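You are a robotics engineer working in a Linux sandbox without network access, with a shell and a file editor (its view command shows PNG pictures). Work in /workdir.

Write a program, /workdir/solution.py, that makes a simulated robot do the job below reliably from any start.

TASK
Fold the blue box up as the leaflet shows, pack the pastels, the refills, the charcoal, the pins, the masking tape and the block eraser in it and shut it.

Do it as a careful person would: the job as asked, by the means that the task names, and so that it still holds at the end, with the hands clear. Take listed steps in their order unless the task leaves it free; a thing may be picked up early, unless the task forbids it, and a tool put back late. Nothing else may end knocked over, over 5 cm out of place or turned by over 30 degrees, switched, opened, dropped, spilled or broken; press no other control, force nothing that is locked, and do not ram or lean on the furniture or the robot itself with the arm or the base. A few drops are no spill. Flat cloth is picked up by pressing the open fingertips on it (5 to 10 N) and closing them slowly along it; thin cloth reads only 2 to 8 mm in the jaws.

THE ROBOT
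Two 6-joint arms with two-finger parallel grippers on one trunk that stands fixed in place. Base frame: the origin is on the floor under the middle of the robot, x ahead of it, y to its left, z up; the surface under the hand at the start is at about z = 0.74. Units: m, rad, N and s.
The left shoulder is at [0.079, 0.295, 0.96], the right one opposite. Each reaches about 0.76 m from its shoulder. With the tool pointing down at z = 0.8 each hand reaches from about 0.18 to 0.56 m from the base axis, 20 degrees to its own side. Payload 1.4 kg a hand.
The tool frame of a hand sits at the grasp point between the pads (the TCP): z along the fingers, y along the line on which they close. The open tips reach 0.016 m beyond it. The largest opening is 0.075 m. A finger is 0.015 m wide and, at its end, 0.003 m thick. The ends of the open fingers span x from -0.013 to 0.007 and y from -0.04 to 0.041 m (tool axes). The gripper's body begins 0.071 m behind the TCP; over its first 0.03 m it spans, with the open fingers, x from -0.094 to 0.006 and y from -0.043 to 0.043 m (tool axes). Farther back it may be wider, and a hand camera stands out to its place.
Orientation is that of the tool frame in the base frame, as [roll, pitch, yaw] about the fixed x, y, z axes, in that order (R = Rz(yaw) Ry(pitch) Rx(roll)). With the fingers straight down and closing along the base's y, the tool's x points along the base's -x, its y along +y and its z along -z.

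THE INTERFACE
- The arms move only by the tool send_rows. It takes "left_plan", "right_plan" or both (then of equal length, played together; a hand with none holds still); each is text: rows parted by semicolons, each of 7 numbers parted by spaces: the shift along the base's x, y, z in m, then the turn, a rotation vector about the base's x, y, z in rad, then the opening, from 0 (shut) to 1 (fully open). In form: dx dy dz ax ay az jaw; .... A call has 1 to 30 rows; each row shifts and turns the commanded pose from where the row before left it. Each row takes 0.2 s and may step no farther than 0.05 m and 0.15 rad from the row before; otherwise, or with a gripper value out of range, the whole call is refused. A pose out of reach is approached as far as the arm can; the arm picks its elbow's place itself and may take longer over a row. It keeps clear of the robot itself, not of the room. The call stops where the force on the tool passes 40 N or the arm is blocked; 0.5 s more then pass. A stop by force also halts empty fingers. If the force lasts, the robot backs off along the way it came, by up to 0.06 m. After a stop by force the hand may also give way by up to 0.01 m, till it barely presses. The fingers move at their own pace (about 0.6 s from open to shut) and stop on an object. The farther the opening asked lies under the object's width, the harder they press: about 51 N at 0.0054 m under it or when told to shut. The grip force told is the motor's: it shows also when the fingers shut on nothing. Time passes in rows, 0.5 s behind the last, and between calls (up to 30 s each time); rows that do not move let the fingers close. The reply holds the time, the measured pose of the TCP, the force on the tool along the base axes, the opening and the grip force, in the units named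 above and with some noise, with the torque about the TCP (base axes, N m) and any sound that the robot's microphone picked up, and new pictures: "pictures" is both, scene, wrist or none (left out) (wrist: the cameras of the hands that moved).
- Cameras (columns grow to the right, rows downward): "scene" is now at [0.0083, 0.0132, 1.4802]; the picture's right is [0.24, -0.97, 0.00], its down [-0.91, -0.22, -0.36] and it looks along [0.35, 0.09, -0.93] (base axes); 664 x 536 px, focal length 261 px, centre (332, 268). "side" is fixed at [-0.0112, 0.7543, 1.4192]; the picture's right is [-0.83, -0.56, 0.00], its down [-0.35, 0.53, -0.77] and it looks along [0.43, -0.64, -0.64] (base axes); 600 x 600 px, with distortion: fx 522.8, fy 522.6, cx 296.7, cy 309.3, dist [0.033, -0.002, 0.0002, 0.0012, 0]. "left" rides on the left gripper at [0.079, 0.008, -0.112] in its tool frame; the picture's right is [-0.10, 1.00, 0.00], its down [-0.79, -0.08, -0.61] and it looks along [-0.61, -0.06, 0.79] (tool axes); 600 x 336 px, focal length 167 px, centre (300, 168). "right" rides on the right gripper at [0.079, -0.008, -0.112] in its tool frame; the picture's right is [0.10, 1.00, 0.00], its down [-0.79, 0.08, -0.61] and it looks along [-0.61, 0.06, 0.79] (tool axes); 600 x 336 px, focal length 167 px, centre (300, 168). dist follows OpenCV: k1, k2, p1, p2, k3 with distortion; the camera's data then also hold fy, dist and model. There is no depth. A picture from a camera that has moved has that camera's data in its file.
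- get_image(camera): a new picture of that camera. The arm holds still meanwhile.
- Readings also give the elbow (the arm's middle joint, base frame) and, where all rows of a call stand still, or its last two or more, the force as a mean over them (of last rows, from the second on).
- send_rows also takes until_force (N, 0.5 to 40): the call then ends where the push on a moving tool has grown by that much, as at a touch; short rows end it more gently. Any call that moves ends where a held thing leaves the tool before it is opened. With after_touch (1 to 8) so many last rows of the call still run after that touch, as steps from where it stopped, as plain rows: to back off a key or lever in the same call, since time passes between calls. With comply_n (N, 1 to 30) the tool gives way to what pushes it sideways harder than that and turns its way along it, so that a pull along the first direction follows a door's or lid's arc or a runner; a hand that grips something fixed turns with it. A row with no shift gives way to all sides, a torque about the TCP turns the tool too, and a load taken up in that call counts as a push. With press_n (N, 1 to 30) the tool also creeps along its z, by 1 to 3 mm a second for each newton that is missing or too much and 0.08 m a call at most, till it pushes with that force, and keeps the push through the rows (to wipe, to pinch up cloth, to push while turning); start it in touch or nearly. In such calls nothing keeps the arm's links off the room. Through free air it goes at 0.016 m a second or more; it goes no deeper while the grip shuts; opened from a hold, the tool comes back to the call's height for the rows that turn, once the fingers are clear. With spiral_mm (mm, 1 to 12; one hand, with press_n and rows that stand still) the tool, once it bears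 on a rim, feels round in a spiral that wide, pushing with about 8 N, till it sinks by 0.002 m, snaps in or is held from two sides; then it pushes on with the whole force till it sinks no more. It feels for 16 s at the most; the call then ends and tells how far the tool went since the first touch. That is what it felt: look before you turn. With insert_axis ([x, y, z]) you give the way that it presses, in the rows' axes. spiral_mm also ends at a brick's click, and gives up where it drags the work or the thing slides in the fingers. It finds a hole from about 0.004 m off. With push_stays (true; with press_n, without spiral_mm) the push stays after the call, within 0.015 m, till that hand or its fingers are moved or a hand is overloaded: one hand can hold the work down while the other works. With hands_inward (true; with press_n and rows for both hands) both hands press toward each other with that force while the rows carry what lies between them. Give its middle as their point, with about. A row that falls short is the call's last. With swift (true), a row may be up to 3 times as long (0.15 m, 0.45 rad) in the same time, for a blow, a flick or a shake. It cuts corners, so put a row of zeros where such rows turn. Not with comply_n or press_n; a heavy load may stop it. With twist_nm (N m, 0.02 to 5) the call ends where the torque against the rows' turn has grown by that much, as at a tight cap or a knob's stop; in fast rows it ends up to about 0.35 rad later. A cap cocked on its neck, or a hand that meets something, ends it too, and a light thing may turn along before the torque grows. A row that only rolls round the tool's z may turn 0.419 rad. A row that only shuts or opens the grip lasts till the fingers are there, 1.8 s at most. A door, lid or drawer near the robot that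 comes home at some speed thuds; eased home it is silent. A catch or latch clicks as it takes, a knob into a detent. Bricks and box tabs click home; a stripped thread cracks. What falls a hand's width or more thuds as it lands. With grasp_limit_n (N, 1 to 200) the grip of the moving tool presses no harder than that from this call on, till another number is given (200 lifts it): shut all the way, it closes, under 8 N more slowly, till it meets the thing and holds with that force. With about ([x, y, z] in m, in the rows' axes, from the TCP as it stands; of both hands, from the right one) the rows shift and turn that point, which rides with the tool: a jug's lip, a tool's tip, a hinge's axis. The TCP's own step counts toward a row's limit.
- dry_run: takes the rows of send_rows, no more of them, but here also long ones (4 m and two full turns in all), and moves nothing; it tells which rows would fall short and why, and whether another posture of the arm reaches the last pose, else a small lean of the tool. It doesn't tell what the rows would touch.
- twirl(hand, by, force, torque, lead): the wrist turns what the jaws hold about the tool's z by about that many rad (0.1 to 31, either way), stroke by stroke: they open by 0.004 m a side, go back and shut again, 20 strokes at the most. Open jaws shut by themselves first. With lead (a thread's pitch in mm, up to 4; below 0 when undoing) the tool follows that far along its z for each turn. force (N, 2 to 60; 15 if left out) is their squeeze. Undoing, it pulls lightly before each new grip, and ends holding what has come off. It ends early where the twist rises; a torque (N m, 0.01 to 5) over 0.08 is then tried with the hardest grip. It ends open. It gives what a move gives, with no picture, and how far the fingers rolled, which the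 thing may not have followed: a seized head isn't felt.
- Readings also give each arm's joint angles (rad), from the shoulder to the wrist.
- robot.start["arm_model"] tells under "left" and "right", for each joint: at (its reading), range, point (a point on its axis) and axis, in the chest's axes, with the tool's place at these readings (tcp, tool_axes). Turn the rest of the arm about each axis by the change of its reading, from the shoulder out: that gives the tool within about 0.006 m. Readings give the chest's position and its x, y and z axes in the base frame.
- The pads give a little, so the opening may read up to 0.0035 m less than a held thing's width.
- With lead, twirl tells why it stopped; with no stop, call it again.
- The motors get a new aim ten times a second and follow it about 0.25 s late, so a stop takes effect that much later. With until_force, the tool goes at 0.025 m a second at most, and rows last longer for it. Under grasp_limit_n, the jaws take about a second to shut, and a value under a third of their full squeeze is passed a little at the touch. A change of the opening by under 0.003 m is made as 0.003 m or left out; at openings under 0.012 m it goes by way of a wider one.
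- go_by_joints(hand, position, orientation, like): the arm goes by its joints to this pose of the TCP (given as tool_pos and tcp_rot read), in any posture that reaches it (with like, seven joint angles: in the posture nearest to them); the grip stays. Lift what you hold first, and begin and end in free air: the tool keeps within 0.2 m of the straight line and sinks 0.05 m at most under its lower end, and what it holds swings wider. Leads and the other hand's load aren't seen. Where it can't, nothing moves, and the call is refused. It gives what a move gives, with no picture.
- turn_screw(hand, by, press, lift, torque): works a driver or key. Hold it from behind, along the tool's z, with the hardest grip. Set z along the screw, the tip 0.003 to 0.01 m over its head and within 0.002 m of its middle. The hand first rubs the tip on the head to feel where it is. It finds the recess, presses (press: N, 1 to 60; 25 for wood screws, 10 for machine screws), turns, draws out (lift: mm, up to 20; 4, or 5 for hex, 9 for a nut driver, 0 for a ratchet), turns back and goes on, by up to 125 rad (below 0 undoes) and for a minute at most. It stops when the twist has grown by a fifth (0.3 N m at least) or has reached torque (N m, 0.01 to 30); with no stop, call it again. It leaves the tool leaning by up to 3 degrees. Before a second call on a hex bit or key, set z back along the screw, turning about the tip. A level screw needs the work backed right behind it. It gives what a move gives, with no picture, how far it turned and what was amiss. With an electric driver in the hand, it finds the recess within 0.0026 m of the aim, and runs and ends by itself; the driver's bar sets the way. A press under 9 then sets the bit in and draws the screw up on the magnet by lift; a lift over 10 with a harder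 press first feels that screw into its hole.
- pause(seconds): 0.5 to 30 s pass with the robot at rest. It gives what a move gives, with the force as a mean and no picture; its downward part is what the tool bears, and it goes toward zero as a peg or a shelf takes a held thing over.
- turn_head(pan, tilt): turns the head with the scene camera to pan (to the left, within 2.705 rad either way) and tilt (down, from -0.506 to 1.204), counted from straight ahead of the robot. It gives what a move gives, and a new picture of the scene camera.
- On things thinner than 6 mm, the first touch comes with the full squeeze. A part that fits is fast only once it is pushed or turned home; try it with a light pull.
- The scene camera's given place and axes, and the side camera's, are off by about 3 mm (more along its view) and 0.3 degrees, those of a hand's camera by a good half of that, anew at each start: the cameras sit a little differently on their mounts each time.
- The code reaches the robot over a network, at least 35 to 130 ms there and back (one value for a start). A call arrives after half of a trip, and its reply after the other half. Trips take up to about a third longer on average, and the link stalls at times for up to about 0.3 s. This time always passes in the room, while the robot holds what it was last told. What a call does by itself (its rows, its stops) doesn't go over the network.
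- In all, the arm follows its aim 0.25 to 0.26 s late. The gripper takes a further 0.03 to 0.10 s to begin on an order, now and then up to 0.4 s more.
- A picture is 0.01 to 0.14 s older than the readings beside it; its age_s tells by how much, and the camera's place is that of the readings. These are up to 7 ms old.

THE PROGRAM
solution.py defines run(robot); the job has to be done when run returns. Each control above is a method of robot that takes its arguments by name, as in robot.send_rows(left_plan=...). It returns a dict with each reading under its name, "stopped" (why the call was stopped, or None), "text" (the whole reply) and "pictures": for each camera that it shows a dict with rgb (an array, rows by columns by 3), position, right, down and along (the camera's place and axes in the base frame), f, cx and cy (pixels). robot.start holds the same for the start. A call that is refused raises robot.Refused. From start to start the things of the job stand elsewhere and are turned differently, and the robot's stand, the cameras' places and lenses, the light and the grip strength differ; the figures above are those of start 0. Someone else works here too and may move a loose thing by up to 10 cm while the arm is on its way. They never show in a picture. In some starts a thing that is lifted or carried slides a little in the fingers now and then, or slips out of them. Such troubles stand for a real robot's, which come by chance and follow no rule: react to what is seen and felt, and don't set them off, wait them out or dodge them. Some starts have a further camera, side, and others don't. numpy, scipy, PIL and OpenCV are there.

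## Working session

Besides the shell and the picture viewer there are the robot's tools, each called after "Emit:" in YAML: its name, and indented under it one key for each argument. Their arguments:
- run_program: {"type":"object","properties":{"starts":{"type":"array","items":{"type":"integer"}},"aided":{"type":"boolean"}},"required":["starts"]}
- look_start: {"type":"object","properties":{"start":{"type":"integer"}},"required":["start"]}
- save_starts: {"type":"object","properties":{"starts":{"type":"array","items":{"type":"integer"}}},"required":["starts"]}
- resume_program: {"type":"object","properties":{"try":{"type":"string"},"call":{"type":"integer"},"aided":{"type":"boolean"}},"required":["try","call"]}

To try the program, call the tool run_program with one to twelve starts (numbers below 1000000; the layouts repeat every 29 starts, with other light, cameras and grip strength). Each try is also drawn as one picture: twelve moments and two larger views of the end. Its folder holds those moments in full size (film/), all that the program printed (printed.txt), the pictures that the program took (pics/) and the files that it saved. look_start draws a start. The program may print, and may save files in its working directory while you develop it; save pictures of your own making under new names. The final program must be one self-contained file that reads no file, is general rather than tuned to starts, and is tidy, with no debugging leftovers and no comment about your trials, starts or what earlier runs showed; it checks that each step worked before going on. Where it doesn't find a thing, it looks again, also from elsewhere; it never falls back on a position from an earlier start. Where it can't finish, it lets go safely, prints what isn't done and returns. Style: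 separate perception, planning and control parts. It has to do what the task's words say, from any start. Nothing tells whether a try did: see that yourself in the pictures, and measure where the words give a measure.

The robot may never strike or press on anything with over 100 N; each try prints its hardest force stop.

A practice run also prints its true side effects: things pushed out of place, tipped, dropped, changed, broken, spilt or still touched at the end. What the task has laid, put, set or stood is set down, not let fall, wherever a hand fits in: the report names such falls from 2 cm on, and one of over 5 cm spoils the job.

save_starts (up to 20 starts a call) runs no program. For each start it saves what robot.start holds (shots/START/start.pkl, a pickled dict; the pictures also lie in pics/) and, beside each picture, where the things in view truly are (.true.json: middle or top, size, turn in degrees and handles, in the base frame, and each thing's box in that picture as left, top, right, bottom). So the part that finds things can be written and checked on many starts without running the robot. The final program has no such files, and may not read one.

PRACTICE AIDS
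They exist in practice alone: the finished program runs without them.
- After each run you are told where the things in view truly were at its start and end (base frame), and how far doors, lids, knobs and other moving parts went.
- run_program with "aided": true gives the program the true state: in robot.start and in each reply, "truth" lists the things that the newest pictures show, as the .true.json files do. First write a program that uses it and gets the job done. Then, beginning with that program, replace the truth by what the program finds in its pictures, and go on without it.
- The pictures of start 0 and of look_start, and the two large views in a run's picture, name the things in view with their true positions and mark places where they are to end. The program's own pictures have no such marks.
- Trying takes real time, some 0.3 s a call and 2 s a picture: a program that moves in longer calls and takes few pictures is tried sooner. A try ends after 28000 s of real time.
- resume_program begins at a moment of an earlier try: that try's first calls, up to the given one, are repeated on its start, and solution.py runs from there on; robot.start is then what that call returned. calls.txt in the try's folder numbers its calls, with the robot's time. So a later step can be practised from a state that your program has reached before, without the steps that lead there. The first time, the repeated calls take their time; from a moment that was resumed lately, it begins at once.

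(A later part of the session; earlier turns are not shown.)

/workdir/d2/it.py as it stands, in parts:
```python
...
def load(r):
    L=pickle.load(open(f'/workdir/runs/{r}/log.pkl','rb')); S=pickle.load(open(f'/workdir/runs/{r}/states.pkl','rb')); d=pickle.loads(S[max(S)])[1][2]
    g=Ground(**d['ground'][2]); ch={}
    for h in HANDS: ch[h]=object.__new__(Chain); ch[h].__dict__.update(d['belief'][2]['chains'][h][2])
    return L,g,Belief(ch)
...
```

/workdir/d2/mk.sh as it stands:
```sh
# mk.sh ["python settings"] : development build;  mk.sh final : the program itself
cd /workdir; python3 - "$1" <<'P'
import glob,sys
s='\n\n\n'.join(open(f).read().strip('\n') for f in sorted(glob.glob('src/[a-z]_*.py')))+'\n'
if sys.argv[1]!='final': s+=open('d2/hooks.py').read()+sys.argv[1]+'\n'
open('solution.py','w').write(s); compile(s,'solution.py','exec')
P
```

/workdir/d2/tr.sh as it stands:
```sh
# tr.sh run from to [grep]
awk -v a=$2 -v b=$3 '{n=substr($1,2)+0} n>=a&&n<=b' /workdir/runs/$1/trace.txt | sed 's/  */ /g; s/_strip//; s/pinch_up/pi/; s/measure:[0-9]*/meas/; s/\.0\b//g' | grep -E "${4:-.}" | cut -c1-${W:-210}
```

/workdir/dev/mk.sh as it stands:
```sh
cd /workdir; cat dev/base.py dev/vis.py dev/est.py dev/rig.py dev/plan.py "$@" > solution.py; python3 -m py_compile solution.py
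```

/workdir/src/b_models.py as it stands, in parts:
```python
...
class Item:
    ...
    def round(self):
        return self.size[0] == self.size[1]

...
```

Emit:
resume_program:
  try: "093_start104"
  call: 298
  aided: true

```text
start 104: the program ran to its end; ended at 743 s after 58 calls; force stops 0; side effects: none; picture: runs/097_start104/film.png
truly, at the start (base frame, m): blue box middle [0.427, -0.032, 0.741], turned -19.0 degrees; pastels middle [0.414, 0.355, 0.753], turned -94.0 degrees; blue box inside top [0.427, -0.031, 0.743], turned -19.0 degrees; refills middle [0.405, -0.332, 0.753], turned 138.0 degrees; charcoal middle [0.499, 0.342, 0.753], turned -104.0 degrees; pins middle [0.343, -0.391, 0.753], turned 127.0 degrees; masking tape middle [0.583, 0.33, 0.754], turned -95.0 degrees; block eraser middle [0.281, -0.45, 0.753], turned 137.0 degrees; blue box inner wall middle [0.378, -0.175, 0.741], turned to 0.0 degrees (shut 90.0, open 0.0); blue box wall top middle [0.386, -0.15, 0.741], turned to -0.0 degrees (shut 90.0, open 0.0); blue box front wall middle [0.395, -0.125, 0.741], turned to -0.0 degrees (shut 90.0, open 0.0); blue box left front ear middle [0.281, -0.088, 0.741], turned to -0.0 degrees (shut 90.0, open 0.0); blue box right front ear middle [0.508, -0.166, 0.741], turned to -0.0 degrees (shut 90.0, open 0.0); blue box left side middle [0.313, 0.006, 0.741], turned to 0.0 degrees (shut 90.0, open 0.0); blue box right side middle [0.54, -0.071, 0.741], turned to 0.0 degrees (shut 90.0, open 0.0); cork pad middle [0.343, -0.391, 0.742], turned 133.0 degrees
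truly, at the end (base frame, m): blue box middle [0.382, -0.077, 0.742], turned 6.0 degrees; pastels middle [0.414, 0.355, 0.753], turned -94.0 degrees; blue box inside top [0.381, -0.076, 0.743], turned 6.0 degrees; refills middle [0.405, -0.332, 0.753], turned 138.0 degrees; charcoal middle [0.499, 0.342, 0.753], turned -104.0 degrees; pins middle [0.343, -0.391, 0.753], turned 127.0 degrees; masking tape middle [0.583, 0.33, 0.754], turned -95.0 degrees; block eraser middle [0.281, -0.45, 0.753], turned 137.0 degrees; cork pad middle [0.343, -0.391, 0.742], turned 133.0 degrees; felt pad middle [0.499, 0.342, 0.742], turned -98.0 degrees; blue box lid flap middle [0.351, 0.199, 0.742], turned to 0.0 degrees (shut 90.0, open 0.0); rocker button middle [0.53, -0.48, 0.748], turned -90.0 degrees; blue box left front ear middle [0.322, -0.155, 0.766], turned to 89.6 degrees (shut 90.0, open 0.0); square button middle [0.53, -0.535, 0.748], turned -90.0 degrees; blue box wall top middle [0.39, -0.148, 0.79], turned to 70.5 degrees (shut 90.0, open 0.0); blue box front wall middle [0.39, -0.151, 0.765], turned to 89.5 degrees (shut 90.0, open 0.0)
truly, parts that move: blue box inner wall turns from 90 (shut) to 0 (open) degrees: 0 at the start, 0 to 108.1 on the way, 105.8 at the end; blue box wall top turns from 90 (shut) to 0 (open) degrees: -0 at the start, -0 to 71.1 on the way, 70.5 at the end; blue box front wall turns from 90 (shut) to 0 (open) degrees: -0 at the start, -0 to 89.7 on the way, 89.5 at the end; blue box left front ear turns from 90 (shut) to 0 (open) degrees: -0 at the start, -0 to 89.6 on the way, 89.6 at the end; blue box right front ear turns from 90 (shut) to 0 (open) degrees: -0 at the start, -0 to -0 on the way, -0 at the end; blue box left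 side turns from 90 (shut) to 0 (open) degrees: 0 at the start, 0 to 88.9 on the way, 88.8 at the end; blue box right side turns from 90 (shut) to 0 (open) degrees: 0 at the start, 0 to 88.4 on the way, 88.3 at the end; blue box left back ear turns from 90 (shut) to 0 (open) degrees: 90.3 at the start, 90.3 to 90.3 on the way, 90.3 at the end
| 7@298 pr:91 | END@355 t=743 cpu=2
```

```bash
cd /workdir; W=190 bash d2/tr.sh 097_start104 271 391 | sed 's/|box.*t0//' | grep -v "touch" 
```

```text
#298 STEP 7 x
#298 WallPress room 20 hand=right cost=0 offset=0 tilt=0 
#301 see press_wall_top:3046 r 157/167 box 380,-79,6 (err -2.4,-2.1,0.2) !top=80/70 !inn=99/108 
#303 press_wall_top:3049 |r 1,-70,60.6 g0 F-1,-1,3  fro=90 top=70 inn=108 nea=89 nfe=90 nbe=90 far=88 fbe=90
#305 press_wall_top:3050 |r 0,-69,49.8 g0 F-1,-1,6  
#307 press_wall_top:3050 |r 0,-70,48.1 g0 F-1,-2,21  
#309 press_wall_top:3050 |r -0,-71,47.5 g0 F1,-0,24  
#311 press_wall_top:3051 |r 0,-69,50.3 g0 F-0,0,3  
#313 press_wall_top:3051 |r 2,-68,68.3 g0 F1,-0,-2  
#315 press_wall_top:3049 |r 1,-67,58.1 g0 F2,-1,2  
#317 press_wall_top:3049 |r -1,-68,57.8 g0 F2,0,-2  
#319 press_wall_top:3049 |r -0,-68,60.1 g0 F1,-1,-3  
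#321 press_wall_top:3050 |r 1,-68,51.1 g0 F5,2,6  
#323 press_wall_top:3050 |r 0,-70,49.1 g0 F-3,-0,19  inn=107
#325 press_wall_top:3050 |r 0,-70,48.5 g0 F1,2,23  
#327 press_wall_top:3051 |r 0,-68,51.1 g0 F5,2,2  
#329 press_wall_top:3051 |r 1,-70,69.5 g0 F-0,1,-3  
#331 press_wall_top:3049 |r 1,-67,59.8 g0 F-1,-1,2  
#333 press_wall_top:3050 |r -0,-66,51 g0 F2,1,7  
#335 press_wall_top:3050 |r -0,-66,49.5 g0 F4,2,20  top=71
#337 press_wall_top:3050 |r -1,-68,48.5 g0 F3,1,24  inn=106
#339 press_wall_top:3051 |r -1,-66,51.8 g0 F-2,-1,0  
#341 press_wall_top:3051 |r 0,-69,71.1 g0 F1,1,-3  
#343 press_wall_top:3049 |r 1,-67,60.3 g0 F0,-0,3  
#345 press_wall_top:3050 |r -1,-68,50.5 g0 F0,-1,6  
#347 press_wall_top:3050 |r -1,-68,48.6 g0 F2,0,22  
#349 press_wall_top:3050 |r -3,-71,46.3 g0 F-1,1,29  
#351 press_wall_top:3051 |r -0,-69,51.7 g0 F-6,-2,0  
#353 press_wall_top:3051 |r 2,-71,72.1 g0 F-1,0,-3  
#355 see meas r 147/152 box 381,-79,6 (err -0.8,-1.6,0.3) fro=91/90 !top=80/70 !inn=99/106 s1.00
#355 => @298 press_wall_top (0,) box 381,-79,6 (err -0.8,-1.6,0.3) fro=91/90 !top=80/70 !inn=99/106
```

```bash
cd /workdir; sed -n 272,294p runs/093_start104/calls.txt | tr '\n' ';'; bash d2/mk.sh "RESUME=('093_start104',271); UNTIL=7; WATCH=('tuck_strip',); CAMS=('w',); FINE=0; STEPS[7]=('x',lambda c:attempt(c,{'front':(30,90,15)},tuck_strip))"; python3 -c "import solution" && echo ok
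```

```text
272 635.0 s send_rows;273 639.1 s send_rows;274 639.2 s get_image;275 640.6 s send_rows;276 642.0 s send_rows;277 643.3 s send_rows;278 646.5 s send_rows;279 646.6 s get_image;280 648.0 s send_rows;281 650.5 s send_rows;282 654.6 s send_rows;283 656.3 s send_rows;284 657.9 s send_rows;285 659.6 s send_rows;286 661.4 s send_rows;287 663.5 s send_rows;288 665.1 s send_rows;289 667.2 s send_rows;290 669.4 s send_rows;291 672.7 s send_rows;292 675.0 s send_rows;293 679.4 s send_rows;294 682.6 s send_rows;ok
```

Emit:
resume_program:
  try: "093_start104"
  call: 271
  aided: true

```text
start 104: the program ran to its end; ended at 681 s after 30 calls; force stops 0; side effects: none; picture: runs/098_start104/film.png
truly, at the start (base frame, m): blue box middle [0.427, -0.032, 0.741], turned -19.0 degrees; pastels middle [0.414, 0.355, 0.753], turned -94.0 degrees; blue box inside top [0.427, -0.031, 0.743], turned -19.0 degrees; refills middle [0.405, -0.332, 0.753], turned 138.0 degrees; charcoal middle [0.499, 0.342, 0.753], turned -104.0 degrees; pins middle [0.343, -0.391, 0.753], turned 127.0 degrees; masking tape middle [0.583, 0.33, 0.754], turned -95.0 degrees; block eraser middle [0.281, -0.45, 0.753], turned 137.0 degrees; blue box inner wall middle [0.378, -0.175, 0.741], turned to 0.0 degrees (shut 90.0, open 0.0); blue box wall top middle [0.386, -0.15, 0.741], turned to -0.0 degrees (shut 90.0, open 0.0); blue box front wall middle [0.395, -0.125, 0.741], turned to -0.0 degrees (shut 90.0, open 0.0); blue box left front ear middle [0.281, -0.088, 0.741], turned to -0.0 degrees (shut 90.0, open 0.0); blue box right front ear middle [0.508, -0.166, 0.741], turned to -0.0 degrees (shut 90.0, open 0.0); blue box left side middle [0.313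, 0.006, 0.741], turned to 0.0 degrees (shut 90.0, open 0.0); blue box right side middle [0.54, -0.071, 0.741], turned to 0.0 degrees (shut 90.0, open 0.0); cork pad middle [0.343, -0.391, 0.742], turned 133.0 degrees
truly, at the end (base frame, m): blue box middle [0.382, -0.076, 0.741], turned 7.0 degrees; pastels middle [0.414, 0.355, 0.753], turned -94.0 degrees; blue box inside top [0.382, -0.074, 0.743], turned 7.0 degrees; refills middle [0.405, -0.332, 0.753], turned 138.0 degrees; charcoal middle [0.499, 0.342, 0.753], turned -104.0 degrees; pins middle [0.343, -0.391, 0.753], turned 127.0 degrees; masking tape middle [0.583, 0.33, 0.754], turned -95.0 degrees; block eraser middle [0.281, -0.45, 0.753], turned 137.0 degrees; cork pad middle [0.343, -0.391, 0.742], turned 133.0 degrees; felt pad middle [0.499, 0.342, 0.742], turned -98.0 degrees; blue box lid flap middle [0.349, 0.2, 0.742], turned to 0.0 degrees (shut 90.0, open 0.0); rocker button middle [0.53, -0.48, 0.748], turned -90.0 degrees; blue box left front ear middle [0.324, -0.154, 0.766], turned to 89.6 degrees (shut 90.0, open 0.0); square button middle [0.53, -0.535, 0.748], turned -90.0 degrees; blue box wall top middle [0.391, -0.146, 0.789], turned to 79.8 degrees (shut 90.0, open 0.0); blue box front wall middle [0.391, -0.15, 0.765], turned to 89.5 degrees (shut 90.0, open 0.0)
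truly, parts that move: blue box inner wall turns from 90 (shut) to 0 (open) degrees: 0 at the start, 0 to 110.4 on the way, 99.2 at the end; blue box wall top turns from 90 (shut) to 0 (open) degrees: -0 at the start, -0 to 89.9 on the way, 79.8 at the end; blue box front wall turns from 90 (shut) to 0 (open) degrees: -0 at the start, -0 to 90.4 on the way, 89.5 at the end; blue box left front ear turns from 90 (shut) to 0 (open) degrees: -0 at the start, -0 to 94.2 on the way, 89.6 at the end; blue box right front ear turns from 90 (shut) to 0 (open) degrees: -0 at the start, -0 to 96.5 on the way, 89.6 at the end; blue box left side turns from 90 (shut) to 0 (open) degrees: 0 at the start, 0 to 88.8 on the way, 88.8 at the end; blue box right side turns from 90 (shut) to 0 (open) degrees: 0 at the start, 0 to 88.8 on the way, 88.8 at the end; blue box right back ear turns from 90 (shut) to 0 (open) degrees: 89.7 at the start, 89.6 to 89.7 on the way, 89.6 at the end
| 7@271 tu:91 | END@300 t=681 cpu=1
```

```bash
cd /workdir; W=190 bash d2/tr.sh 098_start104 271 391 | grep -v "touch" 
```

```text
#271 STEP 7 x
#271 Tuck room 20 hand=right cost=0 tilt=10 hold 0,50 
#274 see prepare:2495 l 156/179 box 380,-78,7 (err -1.6,-1.3,-0) 
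#279 see tuck:2604 r 111/117 box 381,-74,7 (err -2.2,3,-0.2) 
#281 tuck:2605 |r -7,-99,75.8 5,-140,13.9 g75.1 F1,0,3 |l 7,43,3.9 -8,40,4 g14.8 F1,-2,13 |box 383,-77,741 y7 t0 fro=43 top=56 inn=26 nfe=84 nbe=90 ffe=84 fbe=90
#283 tuck:2606 |r -7,-34,94.3 3,-75,32.7 g75.1 F3,-7,-2 |l 6,40,5 -9,37,5.1 g14.8 F1,1,12 |box 383,-77,741 y7 t0 fro=89 top=54 inn=31 nfe=94 ffe=96
#285 tuck:2607 |r -2,-56,19.9 -2,-76,20.2 g20 F-2,-2,15 |l 7,44,3.6 -8,41,3.8 g14.8 F1,-2,14 |box 383,-76,741 y7 t0 fro=90 top=90 inn=70 nfe=90 ffe=90
#287 tuck:2608 |r -1,-66,20.5 -1,-75,20.6 g8.5 F2,-3,8 |l 7,44,3.7 -8,41,3.8 g14.8 F-2,-0,15 |box 383,-76,741 y7 t0 top=70 inn=110
#289 tuck:2612 |r -1,-66,26 -1,-75,26.1 g9.2 F2,1,-8 |l 7,44,4.1 -8,42,4.3 g14.8 F-1,-0,16 |box 383,-76,743 y7 t1 bac=2
#291 tuck:2613 |r -1,-66,25.4 -1,-75,25.5 g9.2 F9,2,-7 |l 7,44,4.1 -8,42,4.3 g14.8 F-1,1,16 |box 382,-76,743 y7 t1 
#292 HEARD click, click
#293 tuck:2614 |r -2,-68,17.5 -2,-78,17.7 g9.2 F-0,0,15 |l 7,44,3.5 -8,42,3.7 g14.8 F-2,1,14 |box 382,-76,741 y7 t0 top=80 inn=100 bac=0
#295 tuck:2615 |r 1,-49,87.4 0,-86,87.4 g37.4 F0,0,-3 |l 7,44,3.6 -8,42,3.8 g14.8 F-1,1,14 |box 382,-76,741 y7 t0 inn=99
#300 see meas r 249/260 box 379,-75,7 (err -2.6,0.5,-0.4) fro=91/90 !top=57/80 !inn=29/99 !ffe=84/90 s1.00
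#300 => @271 tuck () box 379,-75,7 (err -2.6,0.5,-0.4) fro=91/90 !top=57/80 !inn=29/99 !ffe=84/90
```

```bash
cd /workdir; cat > solution.py <<'E'
def run(robot):
    r=robot.get_image(camera='right'); s=robot.start
    print([ (k,s.get(k)) for k in ('right_tool_pos','right_tcp_rot','right_ft_force','right_finger_gap','right_grip_force','left_ft_force')])
    print([(t['name'][9:],t.get('now'),t.get('tilt')) for t in r['truth'] if t['name'][9:] in ('','wall top','inner wall','front wall')])
E
```

```text
(no output)
```

Emit:
resume_program:
  try: "093_start104"
  call: 289
  aided: true

```text
start 104: the program ran to its end; ended at 667 s after 1 calls; force stops 0; side effects: postbox is still touched; postbox front is still touched; postbox inner is still touched; picture: runs/099_start104/film.png
truly, at the start (base frame, m): blue box middle [0.427, -0.032, 0.741], turned -19.0 degrees; pastels middle [0.414, 0.355, 0.753], turned -94.0 degrees; blue box inside top [0.427, -0.031, 0.743], turned -19.0 degrees; refills middle [0.405, -0.332, 0.753], turned 138.0 degrees; charcoal middle [0.499, 0.342, 0.753], turned -104.0 degrees; pins middle [0.343, -0.391, 0.753], turned 127.0 degrees; masking tape middle [0.583, 0.33, 0.754], turned -95.0 degrees; block eraser middle [0.281, -0.45, 0.753], turned 137.0 degrees; blue box inner wall middle [0.378, -0.175, 0.741], turned to 0.0 degrees (shut 90.0, open 0.0); blue box wall top middle [0.386, -0.15, 0.741], turned to -0.0 degrees (shut 90.0, open 0.0); blue box front wall middle [0.395, -0.125, 0.741], turned to -0.0 degrees (shut 90.0, open 0.0); blue box left front ear middle [0.281, -0.088, 0.741], turned to -0.0 degrees (shut 90.0, open 0.0); blue box right front ear middle [0.508, -0.166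, 0.741], turned to -0.0 degrees (shut 90.0, open 0.0); blue box left side middle [0.313, 0.006, 0.741], turned to 0.0 degrees (shut 90.0, open 0.0); blue box right side middle [0.54, -0.071, 0.741], turned to 0.0 degrees (shut 90.0, open 0.0); cork pad middle [0.343, -0.391, 0.742], turned 133.0 degrees
truly, at the end (base frame, m): blue box middle [0.382, -0.077, 0.741], turned 6.0 degrees; pastels middle [0.414, 0.355, 0.753], turned -94.0 degrees; blue box inside top [0.382, -0.075, 0.743], turned 6.0 degrees; refills middle [0.405, -0.332, 0.753], turned 138.0 degrees; charcoal middle [0.499, 0.342, 0.753], turned -104.0 degrees; pins middle [0.343, -0.391, 0.753], turned 127.0 degrees; masking tape middle [0.583, 0.33, 0.754], turned -95.0 degrees; block eraser middle [0.281, -0.45, 0.753], turned 137.0 degrees; blue box inner wall middle [0.389, -0.144, 0.768], turned to 109.7 degrees (shut 90.0, open 0.0); blue box front wall middle [0.39, -0.151, 0.765], turned to 90.4 degrees (shut 90.0, open 0.0); blue box wall top middle [0.39, -0.147, 0.79], turned to 70.4 degrees (shut 90.0, open 0.0); blue box back wall middle [0.371, 0.02, 0.741], turned to 0.1 degrees (shut 90.0, open 0.0); blue box left front ear middle [0.322, -0.155, 0.766], turned to 89.8 degrees (shut 90.0, open 0.0); blue box left back ear middle [0.304, -0.015, 0.765], turned to 90.3 degrees (shut 90.0, open 0.0); blue box right front ear middle [0.457, -0.14, 0.766], turned to 89.8 degrees (shut 90.0, open 0.0); blue box right back ear middle [0.444, 0.001, 0.766], turned to 89.6 degrees (shut 90.0, open 0.0)
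truly, parts that move: blue box inner wall turns from 90 (shut) to 0 (open) degrees: 0 at the start, 0 to 111.3 on the way, 109.7 at the end; blue box wall top turns from 90 (shut) to 0 (open) degrees: -0 at the start, -0 to 89.2 on the way, 70.4 at the end; blue box front wall turns from 90 (shut) to 0 (open) degrees: -0 at the start, -0 to 90.5 on the way, 90.4 at the end; blue box left front ear turns from 90 (shut) to 0 (open) degrees: -0 at the start, -0 to 96.4 on the way, 89.8 at the end; blue box right front ear turns from 90 (shut) to 0 (open) degrees: -0 at the start, -0 to 98.2 on the way, 89.8 at the end; blue box left side turns from 90 (shut) to 0 (open) degrees: 0 at the start, 0 to 83.2 on the way, 83.2 at the end; blue box right side turns from 90 (shut) to 0 (open) degrees: 0 at the start, 0 to 82.2 on the way, 82.2 at the end; blue box right back ear turns from 90 (shut) to 0 (open) degrees: 89.7 at the start, 89.6 to 89.7 on the way, 89.6 at the end
[('right_tool_pos', [0.3794, -0.1506, 0.7728]), ('right_tcp_rot', [3.116, 0.16, -3.067]), ('right_ft_force', [-1.9, 0.1, 27.5]), ('right_finger_gap', 0.0085), ('right_grip_force', 39.1), ('left_ft_force', [-0.5, -0.7, 15.1])]
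[('', None, 0), ('', None, 0), ('', None, 0), ('', None, 0), ('', None, 0), ('inner wall', 109.8, None), ('front wall', 90.4, None), ('wall top', 70.4, None)]
```

Emit:
resume_program:
  try: "093_start104"
  call: 286
  aided: true

```text
start 104: the program ran to its end; ended at 662 s after 1 calls; force stops 0; side effects: postbox is still touched; postbox front is still touched; postbox inner is still touched; picture: runs/100_start104/film.png
truly, at the start (base frame, m): blue box middle [0.427, -0.032, 0.741], turned -19.0 degrees; pastels middle [0.414, 0.355, 0.753], turned -94.0 degrees; blue box inside top [0.427, -0.031, 0.743], turned -19.0 degrees; refills middle [0.405, -0.332, 0.753], turned 138.0 degrees; charcoal middle [0.499, 0.342, 0.753], turned -104.0 degrees; pins middle [0.343, -0.391, 0.753], turned 127.0 degrees; masking tape middle [0.583, 0.33, 0.754], turned -95.0 degrees; block eraser middle [0.281, -0.45, 0.753], turned 137.0 degrees; blue box inner wall middle [0.378, -0.175, 0.741], turned to 0.0 degrees (shut 90.0, open 0.0); blue box wall top middle [0.386, -0.15, 0.741], turned to -0.0 degrees (shut 90.0, open 0.0); blue box front wall middle [0.395, -0.125, 0.741], turned to -0.0 degrees (shut 90.0, open 0.0); blue box left front ear middle [0.281, -0.088, 0.741], turned to -0.0 degrees (shut 90.0, open 0.0); blue box right front ear middle [0.508, -0.166, 0.741], turned to -0.0 degrees (shut 90.0, open 0.0); blue box left side middle [0.313, 0.006, 0.741], turned to 0.0 degrees (shut 90.0, open 0.0); blue box right side middle [0.54, -0.071, 0.741], turned to 0.0 degrees (shut 90.0, open 0.0); cork pad middle [0.343, -0.391, 0.742], turned 133.0 degrees
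truly, at the end (base frame, m): blue box middle [0.382, -0.077, 0.741], turned 7.0 degrees; pastels middle [0.414, 0.355, 0.753], turned -94.0 degrees; blue box inside top [0.382, -0.075, 0.743], turned 7.0 degrees; refills middle [0.405, -0.332, 0.753], turned 138.0 degrees; charcoal middle [0.499, 0.342, 0.753], turned -104.0 degrees; pins middle [0.343, -0.391, 0.753], turned 127.0 degrees; masking tape middle [0.583, 0.33, 0.754], turned -95.0 degrees; block eraser middle [0.281, -0.45, 0.753], turned 137.0 degrees; blue box inner wall middle [0.39, -0.144, 0.768], turned to 110.1 degrees (shut 90.0, open 0.0); blue box front wall middle [0.391, -0.15, 0.765], turned to 90.4 degrees (shut 90.0, open 0.0); blue box wall top middle [0.39, -0.147, 0.79], turned to 70.0 degrees (shut 90.0, open 0.0); blue box back wall middle [0.371, 0.02, 0.741], turned to 0.1 degrees (shut 90.0, open 0.0); blue box left front ear middle [0.323, -0.155, 0.766], turned to 89.8 degrees (shut 90.0, open 0.0); blue box left back ear middle [0.304, -0.015, 0.765], turned to 90.3 degrees (shut 90.0, open 0.0); blue box right back ear middle [0.444, 0.002, 0.766], turned to 89.6 degrees (shut 90.0, open 0.0); blue box right front ear middle [0.458, -0.139, 0.766], turned to 89.8 degrees (shut 90.0, open 0.0)
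truly, parts that move: blue box inner wall turns from 90 (shut) to 0 (open) degrees: 0 at the start, 0 to 111.3 on the way, 110.1 at the end; blue box wall top turns from 90 (shut) to 0 (open) degrees: -0 at the start, -0 to 89.2 on the way, 70 at the end; blue box front wall turns from 90 (shut) to 0 (open) degrees: -0 at the start, -0 to 90.5 on the way, 90.4 at the end; blue box left front ear turns from 90 (shut) to 0 (open) degrees: -0 at the start, -0 to 96.4 on the way, 89.8 at the end; blue box right front ear turns from 90 (shut) to 0 (open) degrees: -0 at the start, -0 to 98.2 on the way, 89.8 at the end; blue box left side turns from 90 (shut) to 0 (open) degrees: 0 at the start, 0 to 83.2 on the way, 83.2 at the end; blue box right side turns from 90 (shut) to 0 (open) degrees: 0 at the start, 0 to 82.2 on the way, 82.2 at the end; blue box right back ear turns from 90 (shut) to 0 (open) degrees: 89.7 at the start, 89.6 to 89.7 on the way, 89.6 at the end
[('right_tool_pos', [0.3821, -0.1492, 0.7742]), ('right_tcp_rot', [3.11, 0.166, -3.065]), ('right_ft_force', [0.8, 1.0, 22.1]), ('right_finger_gap', 0.0085), ('right_grip_force', 39.0), ('left_ft_force', [-0.5, -0.6, 15.1])]
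[('', None, 0), ('', None, 0), ('', None, 0), ('', None, 0), ('', None, 0), ('inner wall', 110.1, None), ('front wall', 90.4, None), ('wall top', 70.0, None)]
```

```bash
cd /workdir; W=220 bash d2/tr.sh 093_start101 100 142 'STOP|TROUBLE|=>|room|SHORT|see' ; echo; W=220 bash d2/tr.sh 093_start101 304 412 'STOP|TROUBLE|=>|room|SHORT|HEARD|see (tuck|crack)'; echo; W=220 bash d2/tr.sh 093_start105 70 102 'STOP|TROUBLE|=>|room|SHORT|see';  W=220 bash d2/tr.sh 093_start105 305 335 'STOP|TROUBLE|=>|room|SHORT|HEARD|see (tuck|crack)'; W=220 bash d2/tr.sh 089_start69 224 250 'STOP|TROUBLE|=>|room|SHORT|HEARD|see (tuck|crack)'
```

```text
#102 see prepare:2495 l 207/209 box 440,37,24 (err -3.6,-1.5,-0.1) 
#107 see sweep_over:2527 r 105/128 box 440,36,24 (err -3.9,-1.8,-0.1) 
#118 see meas l 105/134 box 442,34,24 (err -2,-4.2,-0.1) nea=86/86 !nfe=0/-7 !nbe=-0/-8 s0.65
#118 => @99 sweep_over ('near', 156, 5) box 442,34,24 (err -2,-4.2,-0.1) nea=86/86 !nfe=0/-7 !nbe=-0/-8
#118 Pinch far room 20 hand=left cost=0 offset=0 sense=-1 roll=44 -> 375,30,-16 by WallGrip
#120 see slide:2472 l 129/155 box 440,34,24 (err -3.7,-4.4,0.2) !nfe=0/-7 !nbe=-1/-8 
#127 see slide:2480 l 133/161 box 378,32,-15 (err -5,-4.1,0.9) !nfe=0/-7 !nbe=-1/-8 
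#127 Pinch far room 20 hand=left cost=0 offset=0 sense=-1 roll=44 
#130 see pi:2506 l 175/182 box 382,32,-15 (err -1.4,-3.5,0.6) 
#137 STOP pi:2512 stopped in row 10 (left hand): the force on the tool passed its limit at 48 N (the readings are from
#137 TROUBLE Trouble stopped in row 10 (left hand): the force on the tool passed its limit at 48 N (t
#141 see meas r 88/176 box 382,32,-15 (err 25.5,-18.6,1.6) far=-5/14 s0.28

#304 => @283 turn_ear ('far back ear', 157) box 393,4,7 (err -4.6,-1.9,0.7) fbe=88/88
#304 Pinch inner room 20 hand=right cost=7 offset=15 sense=-1 roll=44 
#316 => @304 pi ('inner',) box 397,23,4 (err -3.9,1.2,0.7) inn=17/19
#316 Pinch inner room 20 hand=right cost=10 offset=15 sense=-1 roll=37 
#328 => @316 pi ('inner',) box 395,37,3 (err -3.6,1.8,0.5) inn=19/23
#328 Crack room 13 hand=right cost=0 tilt=0 hold 0,62 -> 375,0,16 by WallGrip
#338 Crack room 13 hand=right cost=0 tilt=0 hold 0,62 
#341 STOP prepare:2495 stopped in row 3 (left hand): the force on the tool passed its limit at 40 N (the readings are from 
#341 TROUBLE Trouble stopped in row 3 (left hand): the force on the tool passed its limit at 40 N (th
#345 => @328 crack () box 383,-5,16 (err -5.8,1.3,-0.2) fro=1/-0 top=6/2 inn=14/23
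#345 Pinch inner room 18 hand=right cost=5 offset=15 sense=-1 roll=44 
#358 => @345 pi ('inner',) box 384,7,15 (err -3.8,0.9,-0.3) !top=8/2 inn=17/28
#358 Crack room 13 hand=right cost=0 tilt=0 hold 0,62 
#366 see crack:2573 r 129/132 box 388,3,14 (err -2.7,-2.3,-0.6) !top=8/2 !inn=19/28 
#373 STOP crack:2580 stopped in row 18 (right hand): the held thing left the tool; the commanded pose is now the measured
#385 => @358 crack () box 389,3,15 (err -0.8,-1.2,1) fro=44/44 top=56/48 inn=20/28
#385 Tuck room 20 hand=right cost=0 tilt=10 hold 0,50 
#394 see tuck:2604 r 105/107 box 388,3,14 (err -2.5,-1,0.3) 
#410 => @385 tuck () box 387,2,14 (err -2.9,-2.7,0.4) fro=57/52 top=10/50 inn=103/64
#410 Crack room 13 hand=right cost=0 tilt=0 hold 0,62 

#71 see sweep_over:2527 l 156/169 box 412,-42,-23 (err -4.5,2.4,-0.6) 
#86 see meas l 249/321 box 415,-43,-22 (err -2.4,0.6,0.5) nea=83/84 !nfe=1/-7 !nbe=-0/-7 s0.62
#86 => @63 sweep_over ('near', 149, 5) box 415,-43,-22 (err -2.4,0.6,0.5) nea=83/84 !nfe=1/-7 !nbe=-0/-7
#86 Pinch far room 12 hand=right cost=2 offset=36 sense=-1 roll=44 
#89 see pi:2506 r 135/139 box 413,-43,-23 (err -4.4,0.7,0.2) 
#97 STOP pi:2512 stopped in row 10 (right hand): the force on the tool passed its limit at 40 N (the readings are fro
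#97 TROUBLE Trouble stopped in row 10 (right hand): the force on the tool passed its limit at 40 N (
#101 see meas l 84/171 box 413,-43,-23 (err 18.6,-10.3,1.2) far=-5/16 s0.67
#307 => @278 crack () box 380,-24,5 (err -3.8,2.4,-0.1) fro=49/48 top=57/52 inn=14/21
#307 Tuck room 20 hand=right cost=0 tilt=10 hold 0,50 
#315 see tuck:2604 r 105/113 box 381,-23,5 (err -3.4,3.4,-0.1) 
#331 => @307 tuck () box 380,-27,5 (err -3.7,-0.9,-0.1) fro=58/52 top=23/52 inn=88/64 !nea=81/86
#331 Crack room 18 hand=right cost=0 tilt=0 hold 0,62 -> 375,-75,32 by WallGrip
#224 => @198 crack () box 348,-86,-1 (err -1.4,2.1,0.2) fro=40/41 top=66/51 inn=15/32
#224 Tuck room 20 hand=right cost=0 tilt=10 hold 0,50 
#232 see tuck:2559 r 131/138 box 348,-85,-1 (err -1.3,2.8,0.2) !top=66/51 !inn=15/32 
#235 STOP tuck:2562 stopped in row 16 (right hand): the held thing left the tool; the commanded pose is now the measured
#249 => @224 tuck () box 348,-89,-2 (err 1.4,2.4,0.5) fro=55/52 top=25/51 inn=90/63
#249 Crack room 20 hand=right cost=0 tilt=0 hold 0,62 -> 385,-150,32 by WallGrip
```

```bash
cd /workdir; W=220 bash d2/tr.sh 093_start101 328 346; grep -h -A12 "Pinch far room" runs/089_*/trace.txt runs/093_*/trace.txt | grep -E "Pinch far room|=> @[0-9]+ pinch_up \('far'," | grep -v -- "-> " | sed 's/room//; s/cost=[0-9]*//; s/pinch_up.*box//; s/(err[^)]*)//' | cut -c1-70 | paste - - | head -30
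```

```text
#328 see meas r 144/155 box 395,37,3 (err -3.6,1.8,0.5) inn=19/23 s1.00
#328 => @316 pi ('inner',) box 395,37,3 (err -3.6,1.8,0.5) inn=19/23
#328 Crack room 13 hand=right cost=0 tilt=0 hold 0,62 -> 375,0,16 by WallGrip
#331 see slide:2472 l 154/163 box 394,33,4 (err -4.6,-1.8,0.6) 
#338 see slide:2480 l 166/185 box 376,-1,16 (err -6,-2.3,-0) 
#338 Crack room 13 hand=right cost=0 tilt=0 hold 0,62 
#340 see prepare:2495 l 152/164 box 378,-3,16 (err -3.8,-3.6,-0) 
#341 STOP prepare:2495 stopped in row 3 (left hand): the force on the tool passed its limit at 40 N (the readings are from 
#341 TROUBLE Trouble stopped in row 3 (left hand): the force on the tool passed its limit at 40 N (th
#345 see meas r 196/206 box 383,-5,16 (err -5.8,1.3,-0.2) fro=1/-0 top=6/2 inn=14/23 s1.00 s1.00 s1.00
#345 => @328 crack () box 383,-5,16 (err -5.8,1.3,-0.2) fro=1/-0 top=6/2 inn=14/23
#345 Pinch inner room 18 hand=right cost=5 offset=15 sense=-1 roll=44 
#52 Pinch far  20 hand=right  offset=0 sense=1 roll=44   	#65 => @43  367,-106,-0  far=12/12
#65 Pinch far  20 hand=right  offset=0 sense=1 roll=44   	#77 => @65  350,-106,-1  far=24/25
#99 Pinch far  20 hand=right  offset=36 sense=-1 roll=44   	#111 => @99  385,-27,-32  far=19/19
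#74 Pinch far  18 hand=right  offset=36 sense=1 roll=44   	#88 => @74  418,-105,-12  far=11/11
#88 Pinch far  14 hand=right  offset=36 sense=1 roll=44   	#101 => @88  406,-100,-14  far=24/24
#81 Pinch far  20 hand=right  offset=0 sense=-1 roll=44   	#93 => @81  377,-80,-14  far=17/17
#69 Pinch far  20 hand=right  offset=0 sense=-1 roll=44   	#82 => @60  357,-76,1  far=14/15
#113 Pinch far  20 hand=right  offset=36 sense=1 roll=44   	#128 => @104  369,-35,16  far=13/14
#128 Pinch far  20 hand=right  offset=0 sense=1 roll=44   	#141 => @128  355,-39,14  far=23/23
#99 Pinch far  16 hand=right  offset=36 sense=-1 roll=44   	#113 => @99  395,-20,-30  far=12/12
#113 Pinch far  20 hand=right  offset=36 sense=-1 roll=44   	#127 => @113  384,-16,-29  far=21/21
#84 Pinch far  20 hand=right  offset=36 sense=-1 roll=44   	#95 => @84  362,-35,-6  far=11/11
#95 Pinch far  20 hand=right  offset=36 sense=-1 roll=44   	#108 => @95  347,-34,-5  far=26/26
#53 Pinch far  20 hand=right  offset=0 sense=1 roll=44   	#66 => @44  361,-110,-1  far=13/13
#66 Pinch far  20 hand=right  offset=0 sense=1 roll=44   	#79 => @66  344,-110,-2  far=24/24
#127 Pinch far  20 hand=left  offset=0 sense=-1 roll=44   	#144 => @118  353,47,-17  far=12/14
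#144 Pinch far  20 hand=left  offset=0 sense=-1 roll=44   	#156 => @144  334,52,-17  far=22/22
#84 Pinch far  19 hand=right  offset=36 sense=-1 roll=44   	#96 => @84  380,-78,-3  far=13/13
#96 Pinch far  20 hand=right  offset=36 sense=-1 roll=44   	#107 => @96  373,-77,-3  far=25/25
#96 Pinch far  20 hand=right  offset=36 sense=-1 roll=44   	#108 => @96  374,-93,-7  far=16/17
#86 Pinch far  20 hand=right  offset=36 sense=-1 roll=44   	#101 => @77  363,-73,0  far=15/15
#86 Pinch far  12 hand=right  offset=36 sense=-1 roll=44   	#104 => @86  390,-31,-24  far=15/16
#99 Pinch far  20 hand=right  offset=36 sense=-1 roll=44   	#110 => @99  395,-22,-31  far=12/12
#110 Pinch far  20 hand=right  offset=36 sense=-1 roll=44   	#121 => @110  381,-17,-30  far=20/21
#87 Pinch far  20 hand=right  offset=36 sense=-1 roll=44   	#99 => @87  377,-48,-13  far=10/10
#99 Pinch far  20 hand=right  offset=36 sense=-1 roll=44   	#112 => @99  364,-48,-12  far=19/18
```

```bash
cd /workdir; bash d2/mk.sh "RESUME=('093_start105',86); UNTIL=1; WATCH=('pinch_up',); CAMS=('w','scene'); FINE=2; STEPS[1]=('x',lambda c:attempt(c,{'far':(0,48,8)},pinch_up,'far'))"; python3 -c "import solution" && echo ok
```

```text
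ok
```

Emit:
resume_program:
  try: "093_start105"
  call: 86
  aided: true

```text
start 105: the program ran to its end; ended at 198 s after 46 calls; force stops 0; side effects: none; picture: runs/101_start105/film.png
truly, at the start (base frame, m): blue box middle [0.495, -0.001, 0.741], turned 18.0 degrees; pastels middle [0.379, 0.394, 0.753], turned -85.0 degrees; blue box inside top [0.495, 0.001, 0.743], turned 18.0 degrees; refills middle [0.408, -0.298, 0.753], turned -77.0 degrees; charcoal middle [0.464, 0.396, 0.753], turned -95.0 degrees; pins middle [0.492, -0.285, 0.753], turned -87.0 degrees; masking tape middle [0.549, 0.398, 0.754], turned -86.0 degrees; block eraser middle [0.576, -0.273, 0.753], turned -78.0 degrees; blue box left front ear middle [0.412, -0.133, 0.741], turned to -0.0 degrees (shut 90.0, open 0.0); blue box left side middle [0.381, -0.038, 0.741], turned to 0.0 degrees (shut 90.0, open 0.0); blue box left lid wing middle [0.331, 0.149, 0.741], turned to 0.0 degrees (shut 90.0, open 0.0); blue box left back ear middle [0.351, 0.055, 0.741], turned to 0.0 degrees (shut 90.0, open 0.0); blue box lid middle [0.437, 0.18, 0.741], turned to 0.0 degrees (shut 90.0, open 0.0); blue box front wall middle [0.526, -0.094, 0.741], turned to -0.0 degrees (shut 90.0, open 0.0); blue box lid flap middle [0.409, 0.264, 0.741], turned to 0.0 degrees (shut 90.0, open 0.0); blue box back wall middle [0.465, 0.092, 0.741], turned to -0.0 degrees (shut 90.0, open 0.0)
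truly, at the end (base frame, m): blue box middle [0.4, -0.037, 0.742], turned -22.0 degrees; pastels middle [0.379, 0.394, 0.753], turned -85.0 degrees; blue box inside top [0.4, -0.035, 0.743], turned -22.0 degrees; refills middle [0.409, -0.301, 0.753], turned -77.0 degrees; charcoal middle [0.464, 0.396, 0.753], turned -95.0 degrees; pins middle [0.492, -0.287, 0.753], turned -87.0 degrees; masking tape middle [0.549, 0.398, 0.754], turned -86.0 degrees; block eraser middle [0.577, -0.274, 0.753], turned -77.0 degrees; felt pad middle [0.464, 0.396, 0.742], turned -89.0 degrees; blue box inner wall middle [0.342, -0.176, 0.742], turned to 0.0 degrees (shut 90.0, open 0.0); blue box left lid wing middle [0.372, 0.184, 0.742], turned to 0.2 degrees (shut 90.0, open 0.0); cork pad middle [0.493, -0.288, 0.742], turned -80.0 degrees; blue box wall top middle [0.352, -0.152, 0.742], turned to 0.4 degrees (shut 90.0, open 0.0); blue box lid flap middle [0.506, 0.22, 0.742], turned to 0.2 degrees (shut 90.0, open 0.0); blue box front wall middle [0.362, -0.127, 0.742], turned to 0.1 degrees (shut 90.0, open 0.0); blue box left front ear middle [0.267, -0.09, 0.765], turned to -6.6 degrees (shut 90.0, open 0.0)
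truly, parts that move: blue box left front ear turns from 90 (shut) to 0 (open) degrees: -0 at the start, -22.1 to 0.1 on the way, -6.6 at the end; blue box left side turns from 90 (shut) to 0 (open) degrees: 0 at the start, 0 to 146.1 on the way, 84.2 at the end; blue box left lid wing turns from 90 (shut) to 0 (open) degrees: 0 at the start, 0 to 0.2 on the way, 0.2 at the end; blue box left back ear turns from 90 (shut) to 0 (open) degrees: 0 at the start, -22.4 to 0.1 on the way, -7.1 at the end; blue box lid turns from 90 (shut) to 0 (open) degrees: 0 at the start, 0 to 0.1 on the way, 0.1 at the end; blue box front wall turns from 90 (shut) to 0 (open) degrees: -0 at the start, -0.1 to 0.4 on the way, 0.1 at the end; blue box lid flap turns from 90 (shut) to 0 (open) degrees: 0 at the start, 0 to 0.2 on the way, 0.2 at the end; blue box back wall turns from 90 (shut) to 0 (open) degrees: -0 at the start, -0.2 to 0.2 on the way, -0 at the end
| 1@86 pi:13 | END@131 t=198 cpu=1
```

```bash
cd /workdir; W=190 bash d2/tr.sh 101_start105 86 391
```

```text
#86 STEP 1 x
#86 Pinch far room 12 hand=right cost=2 offset=36 sense=-1 roll=44 
#89 see pi:2506 r 138/142 box 413,-44,-23 (err -4.3,-0.2,0.1) 
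#92 pi:2507 |r 89,-34,10 152,-34,6.5 g63.5 F-1,-0,1 |box 417,-44,742 y-23 t0 
#95 pi:2508 |r 88,-33,2.6 152,-34,-0.8 g63.3 F7,4,10 |box 417,-44,742 y-23 t0 
#95 touch pi:2508 r 1.1 -> 0.3 mount [0.3 1.2 0.4] F 10
#98 pi:2509 |r 88,-34,-0.6 151,-34,-4.3 g63.3 F-5,0,18 |box 417,-44,742 y-23 t0 
#101 pi:2510 |r 87,-32,-1.4 138,-32,-4.6 g51.5 F8,-2,20 |box 418,-45,742 y-23 t0 ref 409,-301,753 y-77 t0 blo 577,-274,753 y-77 t0 
#104 pi:2510 |r 87,-32,-1.3 138,-32,-4.6 g51.5 F6,-3,18 |box 418,-45,742 y-23 t0 
#107 pi:2512 |r 71,-33,-0.3 118,-33,0.2 g47 F7,0,16 |box 398,-36,741 y-23 t0 far=4
#110 pi:2512 |r 69,-33,-0.8 115,-33,7.3 g46.7 F6,-2,21 |box 398,-36,741 y-23 t0 far=14
#113 pi:2512 |r 70,-32,-1.2 113,-32,13.9 g45.2 F3,-3,21 |box 398,-36,741 y-23 t0 far=24
#116 pi:2512 |r 71,-34,-2 108,-34,19 g43 F1,-2,24 |box 397,-35,741 y-23 t0 far=33
#119 pi:2512 |r 71,-34,-3.6 104,-34,23.4 g43 F-3,-1,30 |box 397,-35,741 y-23 t0 far=43
#122 pi:2513 |r 87,-32,8.6 124,-32,42.3 g50 F3,4,-2 |box 400,-37,741 y-22 t0 far=14
#125 pi:2513 |r 85,-31,7.3 139,-31,59.3 g75 F0,-1,-3 |box 400,-37,741 y-22 t0 far=13
#128 pi:2513 |r 88,-31,75.3 163,-31,76.1 g75 F-9,-4,1 |box 400,-37,742 y-22 t0 
#131 see meas l 135/153 box 397,-35,-23 (err -3,1.6,-0.7) far=13/13 s0.86
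#131 => @86 pi ('far',) box 397,-35,-23 (err -3,1.6,-0.7) far=13/13
```

```bash
cd /workdir; W=220 bash d2/tr.sh 093_start101 745 830 'STOP|TROUBLE|=>|room|SHORT|HEARD|see (close|meas)'; echo; W=220 bash d2/tr.sh 093_start102 720 790 'STOP|TROUBLE|=>|room|SHORT|HEARD|see (close|meas)'; for r in runs/089_* runs/093_*; do echo -n "$(basename $r) "; grep -o '| 20@.*' $r/printed.txt | cut -c1-230; done
```

```text
#757 see meas l 289/344 box 396,-68,0 (err -2.9,-4.3,0.3) bac=1/15 lid=23/-0 s0.76 s0.79
#757 => @739 lift_lid () box 396,-68,0 (err -2.9,-4.3,0.3) bac=1/15 lid=23/-0
#757 LidLift room 20 hand=left cost=5 tilt=35 
#775 see meas l 289/306 box 395,-76,3 (err -2.1,-3.2,0.8) bac=16/19 lid=2/-0 s0.97 s0.96
#775 => @757 lift_lid () box 395,-76,3 (err -2.1,-3.2,0.8) bac=16/19 lid=2/-0
#775 LidPush room 20 hand=left cost=0 tilt=25 
#792 see meas l 388/411 box 394,-76,3 (err -4.3,-1.3,-0.3) bac=37/40 lid=4/0 s0.97 s0.97
#792 => @775 push_lid_up () box 394,-76,3 (err -4.3,-1.3,-0.3) bac=37/40 lid=4/0
#792 LidClose room 20 hand=left cost=0 tilt=0 
#800 see close_lid:2659 l 57/57 box 396,-81,3 (err -0.9,-5.3,0.5) !top=86/78 
#810 see close_lid:2667 r 171/210 box 396,-80,3 (err -3.2,-2.3,-0.2) !top=86/77 lid=71/67 s0.65
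#820 see meas r 143/214 box 387,-88,-2 (err -10.3,-4.3,-4.6) !top=86/77 bac=97 lid=80/86 s0.75 s0.71
#823 see meas r+l 391/420 box 393,-91,3 (err -3.8,-6.5,0.1) bac=85/87 lid=88/86 s0.97 s0.96
#823 => @792 close_lid () box 393,-91,3 (err -3.8,-6.5,0.1) bac=85/87 lid=88/86

#723 see close_lid:2659 l 51/53 box 376,-92,7 (err -3.1,-1.6,-0.1) !top=92/79 !nfe=84/90 !ffe=85/90 
#733 see close_lid:2667 r 171/222 box 376,-93,7 (err -5.7,4.5,0.1) !top=92/79 lid=70/67 s0.61
#743 see meas r 123/153 box 378,-95,7 (err -3.6,5.4,-0.3) !top=92/79 bac=97 lid=100/94 !nfe=84/90 s1.00 s1.00
#743 => @713 close_lid () box 378,-95,7 (err -3.6,5.4,-0.3) !top=92/79 bac=97 lid=100/94 !nfe=84/90
#743 LidClose room 7 hand=left cost=0 tilt=0 
#749 STOP hold_front_wall:2629 stopped in row 1 (right hand): the force on the tool passed its limit at 41 N (the readings are from
#749 TROUBLE Trouble stopped in row 1 (right hand): the force on the tool passed its limit at 41 N (t
#753 see meas r 184/185 box 377,-91,7 (err -3.7,3.3,0.1) !top=92/81 bac=93/88 lid=91/95 s0.99 s0.98
#753 => @743 close_lid () box 377,-91,7 (err -3.7,3.3,0.1) !top=92/81 bac=93/88 lid=91/95
089_start69 089_start70 089_start71 089_start74 089_start75 089_start76 089_start77 089_start78 093_start100 093_start101 | 20@722 li:13,-0 li:1/15,23/-0 li:16,2 pu:37/40,4/0 | 21@792 cl:85,88 | END@823 t=1680 cpu=120
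093_start102 | 20@628 li:4/13,13/-0 li:15,1 li:17,0 pu:37,3 | 21@713 cl:97,100/94 [Trouble stopped in row 1 (right hand): the force on the tool passed ] cl:93/88,91/95 | END@753 t=1536 cpu=141
093_start103 | 20@576 li:4/13,14/-0 li:10,-1 li:14,3 li:17,-0 pu:39,1 | 21@687 cl:97,86/93 | END@713 t=1504 cpu=169
093_start104 093_start105 | 20@688 li:9/13,8/-0 li:15,1 li:17,-1 pu:40,-1 | 21@762 cl:94,88/94 | END@789 t=1730 cpu=156
093_start106 | 20@593 li:13,-0 li:12/15,4/-0 li:14,3/-0 li:15,3 li:15,4/-0 pu:36/41,7/0 | 21@705 cl:94,86/94 | END@733 t=1504 cpu=120
093_start107 | 20@580 li:8/13,9/-0 li:13,2 li:14,1 li:16,-0 pu:40,0 | 21@675 cl:91,89/93 | END@702 t=1504 cpu=125
```

```bash
cd /workdir; python3 - <<'E'
import pickle,cv2,numpy as np
L=pickle.load(open('runs/093_start101/log.pkl','rb'))
for x in L[-5:]: print(x['n'],x['name'],x['tag'])
t=L[-1]['truth']
for k,v in t.items(): print(k,v.get('now'),np.round(np.array(v['centre'])*1e3),v.get('yaw'),v.get('tilt'))
ims=[x['pic']['rgb'][:,100:500,::-1] for x in L[-4:]]
cv2.imwrite('tmp/a.png',cv2.resize(np.hstack(ims),None,fx=1,fy=1))
E
ls runs/093_start101/film | tail -5
```

```text
795 right hold_front_wall:2627
800 left close_lid:2659
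810 right close_lid:2667
820 right measure:2359
823 left measure:2359
blue box None [397. -84. 741.] 3.0 0
pastels None [349. -65. 751.] -177.0 0
07_1162s.png
08_1261s.png
09_1364s.png
10_1464s.png
11_1680s.pngTraceback (most recent call last):
  File "<stdin>", line 5, in <module>
KeyError: 'centre'
```

```bash
cd /workdir; python3 - <<'E'
import pickle,cv2,numpy as np
L=pickle.load(open('runs/093_start101/log.pkl','rb'))
t=L[-1]['truth']
for k,v in t.items():
    if 'centre' in v: print(k,v.get('now'),np.round(np.array(v['centre'])*1e3),v.get('yaw'),v.get('tilt'))
ims=[x['pic']['rgb'][40:,100:500,::-1] for x in L[-4:]]
im=np.vstack([np.hstack(ims[:2]),np.hstack(ims[2:])])
cv2.imwrite('tmp/a.png',cv2.resize(cv2.convertScaleAbs(im,alpha=1.5),None,fx=1.6,fy=1.6,interpolation=cv2.INTER_CUBIC))
E
```

```text
blue box None [397. -84. 741.] 3.0 0
pastels None [349. -65. 751.] -177.0 0
refills None [451. -99. 751.] 6.0 0
charcoal None [ 357. -117.  751.] -177.0 0
pins None [452. -61. 751.] -98.0 0
masking tape None [410. -48. 752.] 95.0 0
block eraser None [ 439. -126.  751.] 9.0 0
blue box lid 86.4 [396. -76. 797.] None None
blue box back wall 86.7 [393.  -9. 765.] None None
blue box left back ear 89.3 [323. -17. 766.] None None
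blue box left lid wing 91.2 [305. -86. 779.] None None
blue box right back ear 89.3 [464. -10. 766.] None None
blue box lid flap 91.0 [ 400. -147.  786.] None None
blue box right lid wing 93.8 [487. -77. 779.] None None
blue box left side 88.7 [300. -89. 765.] None None
```

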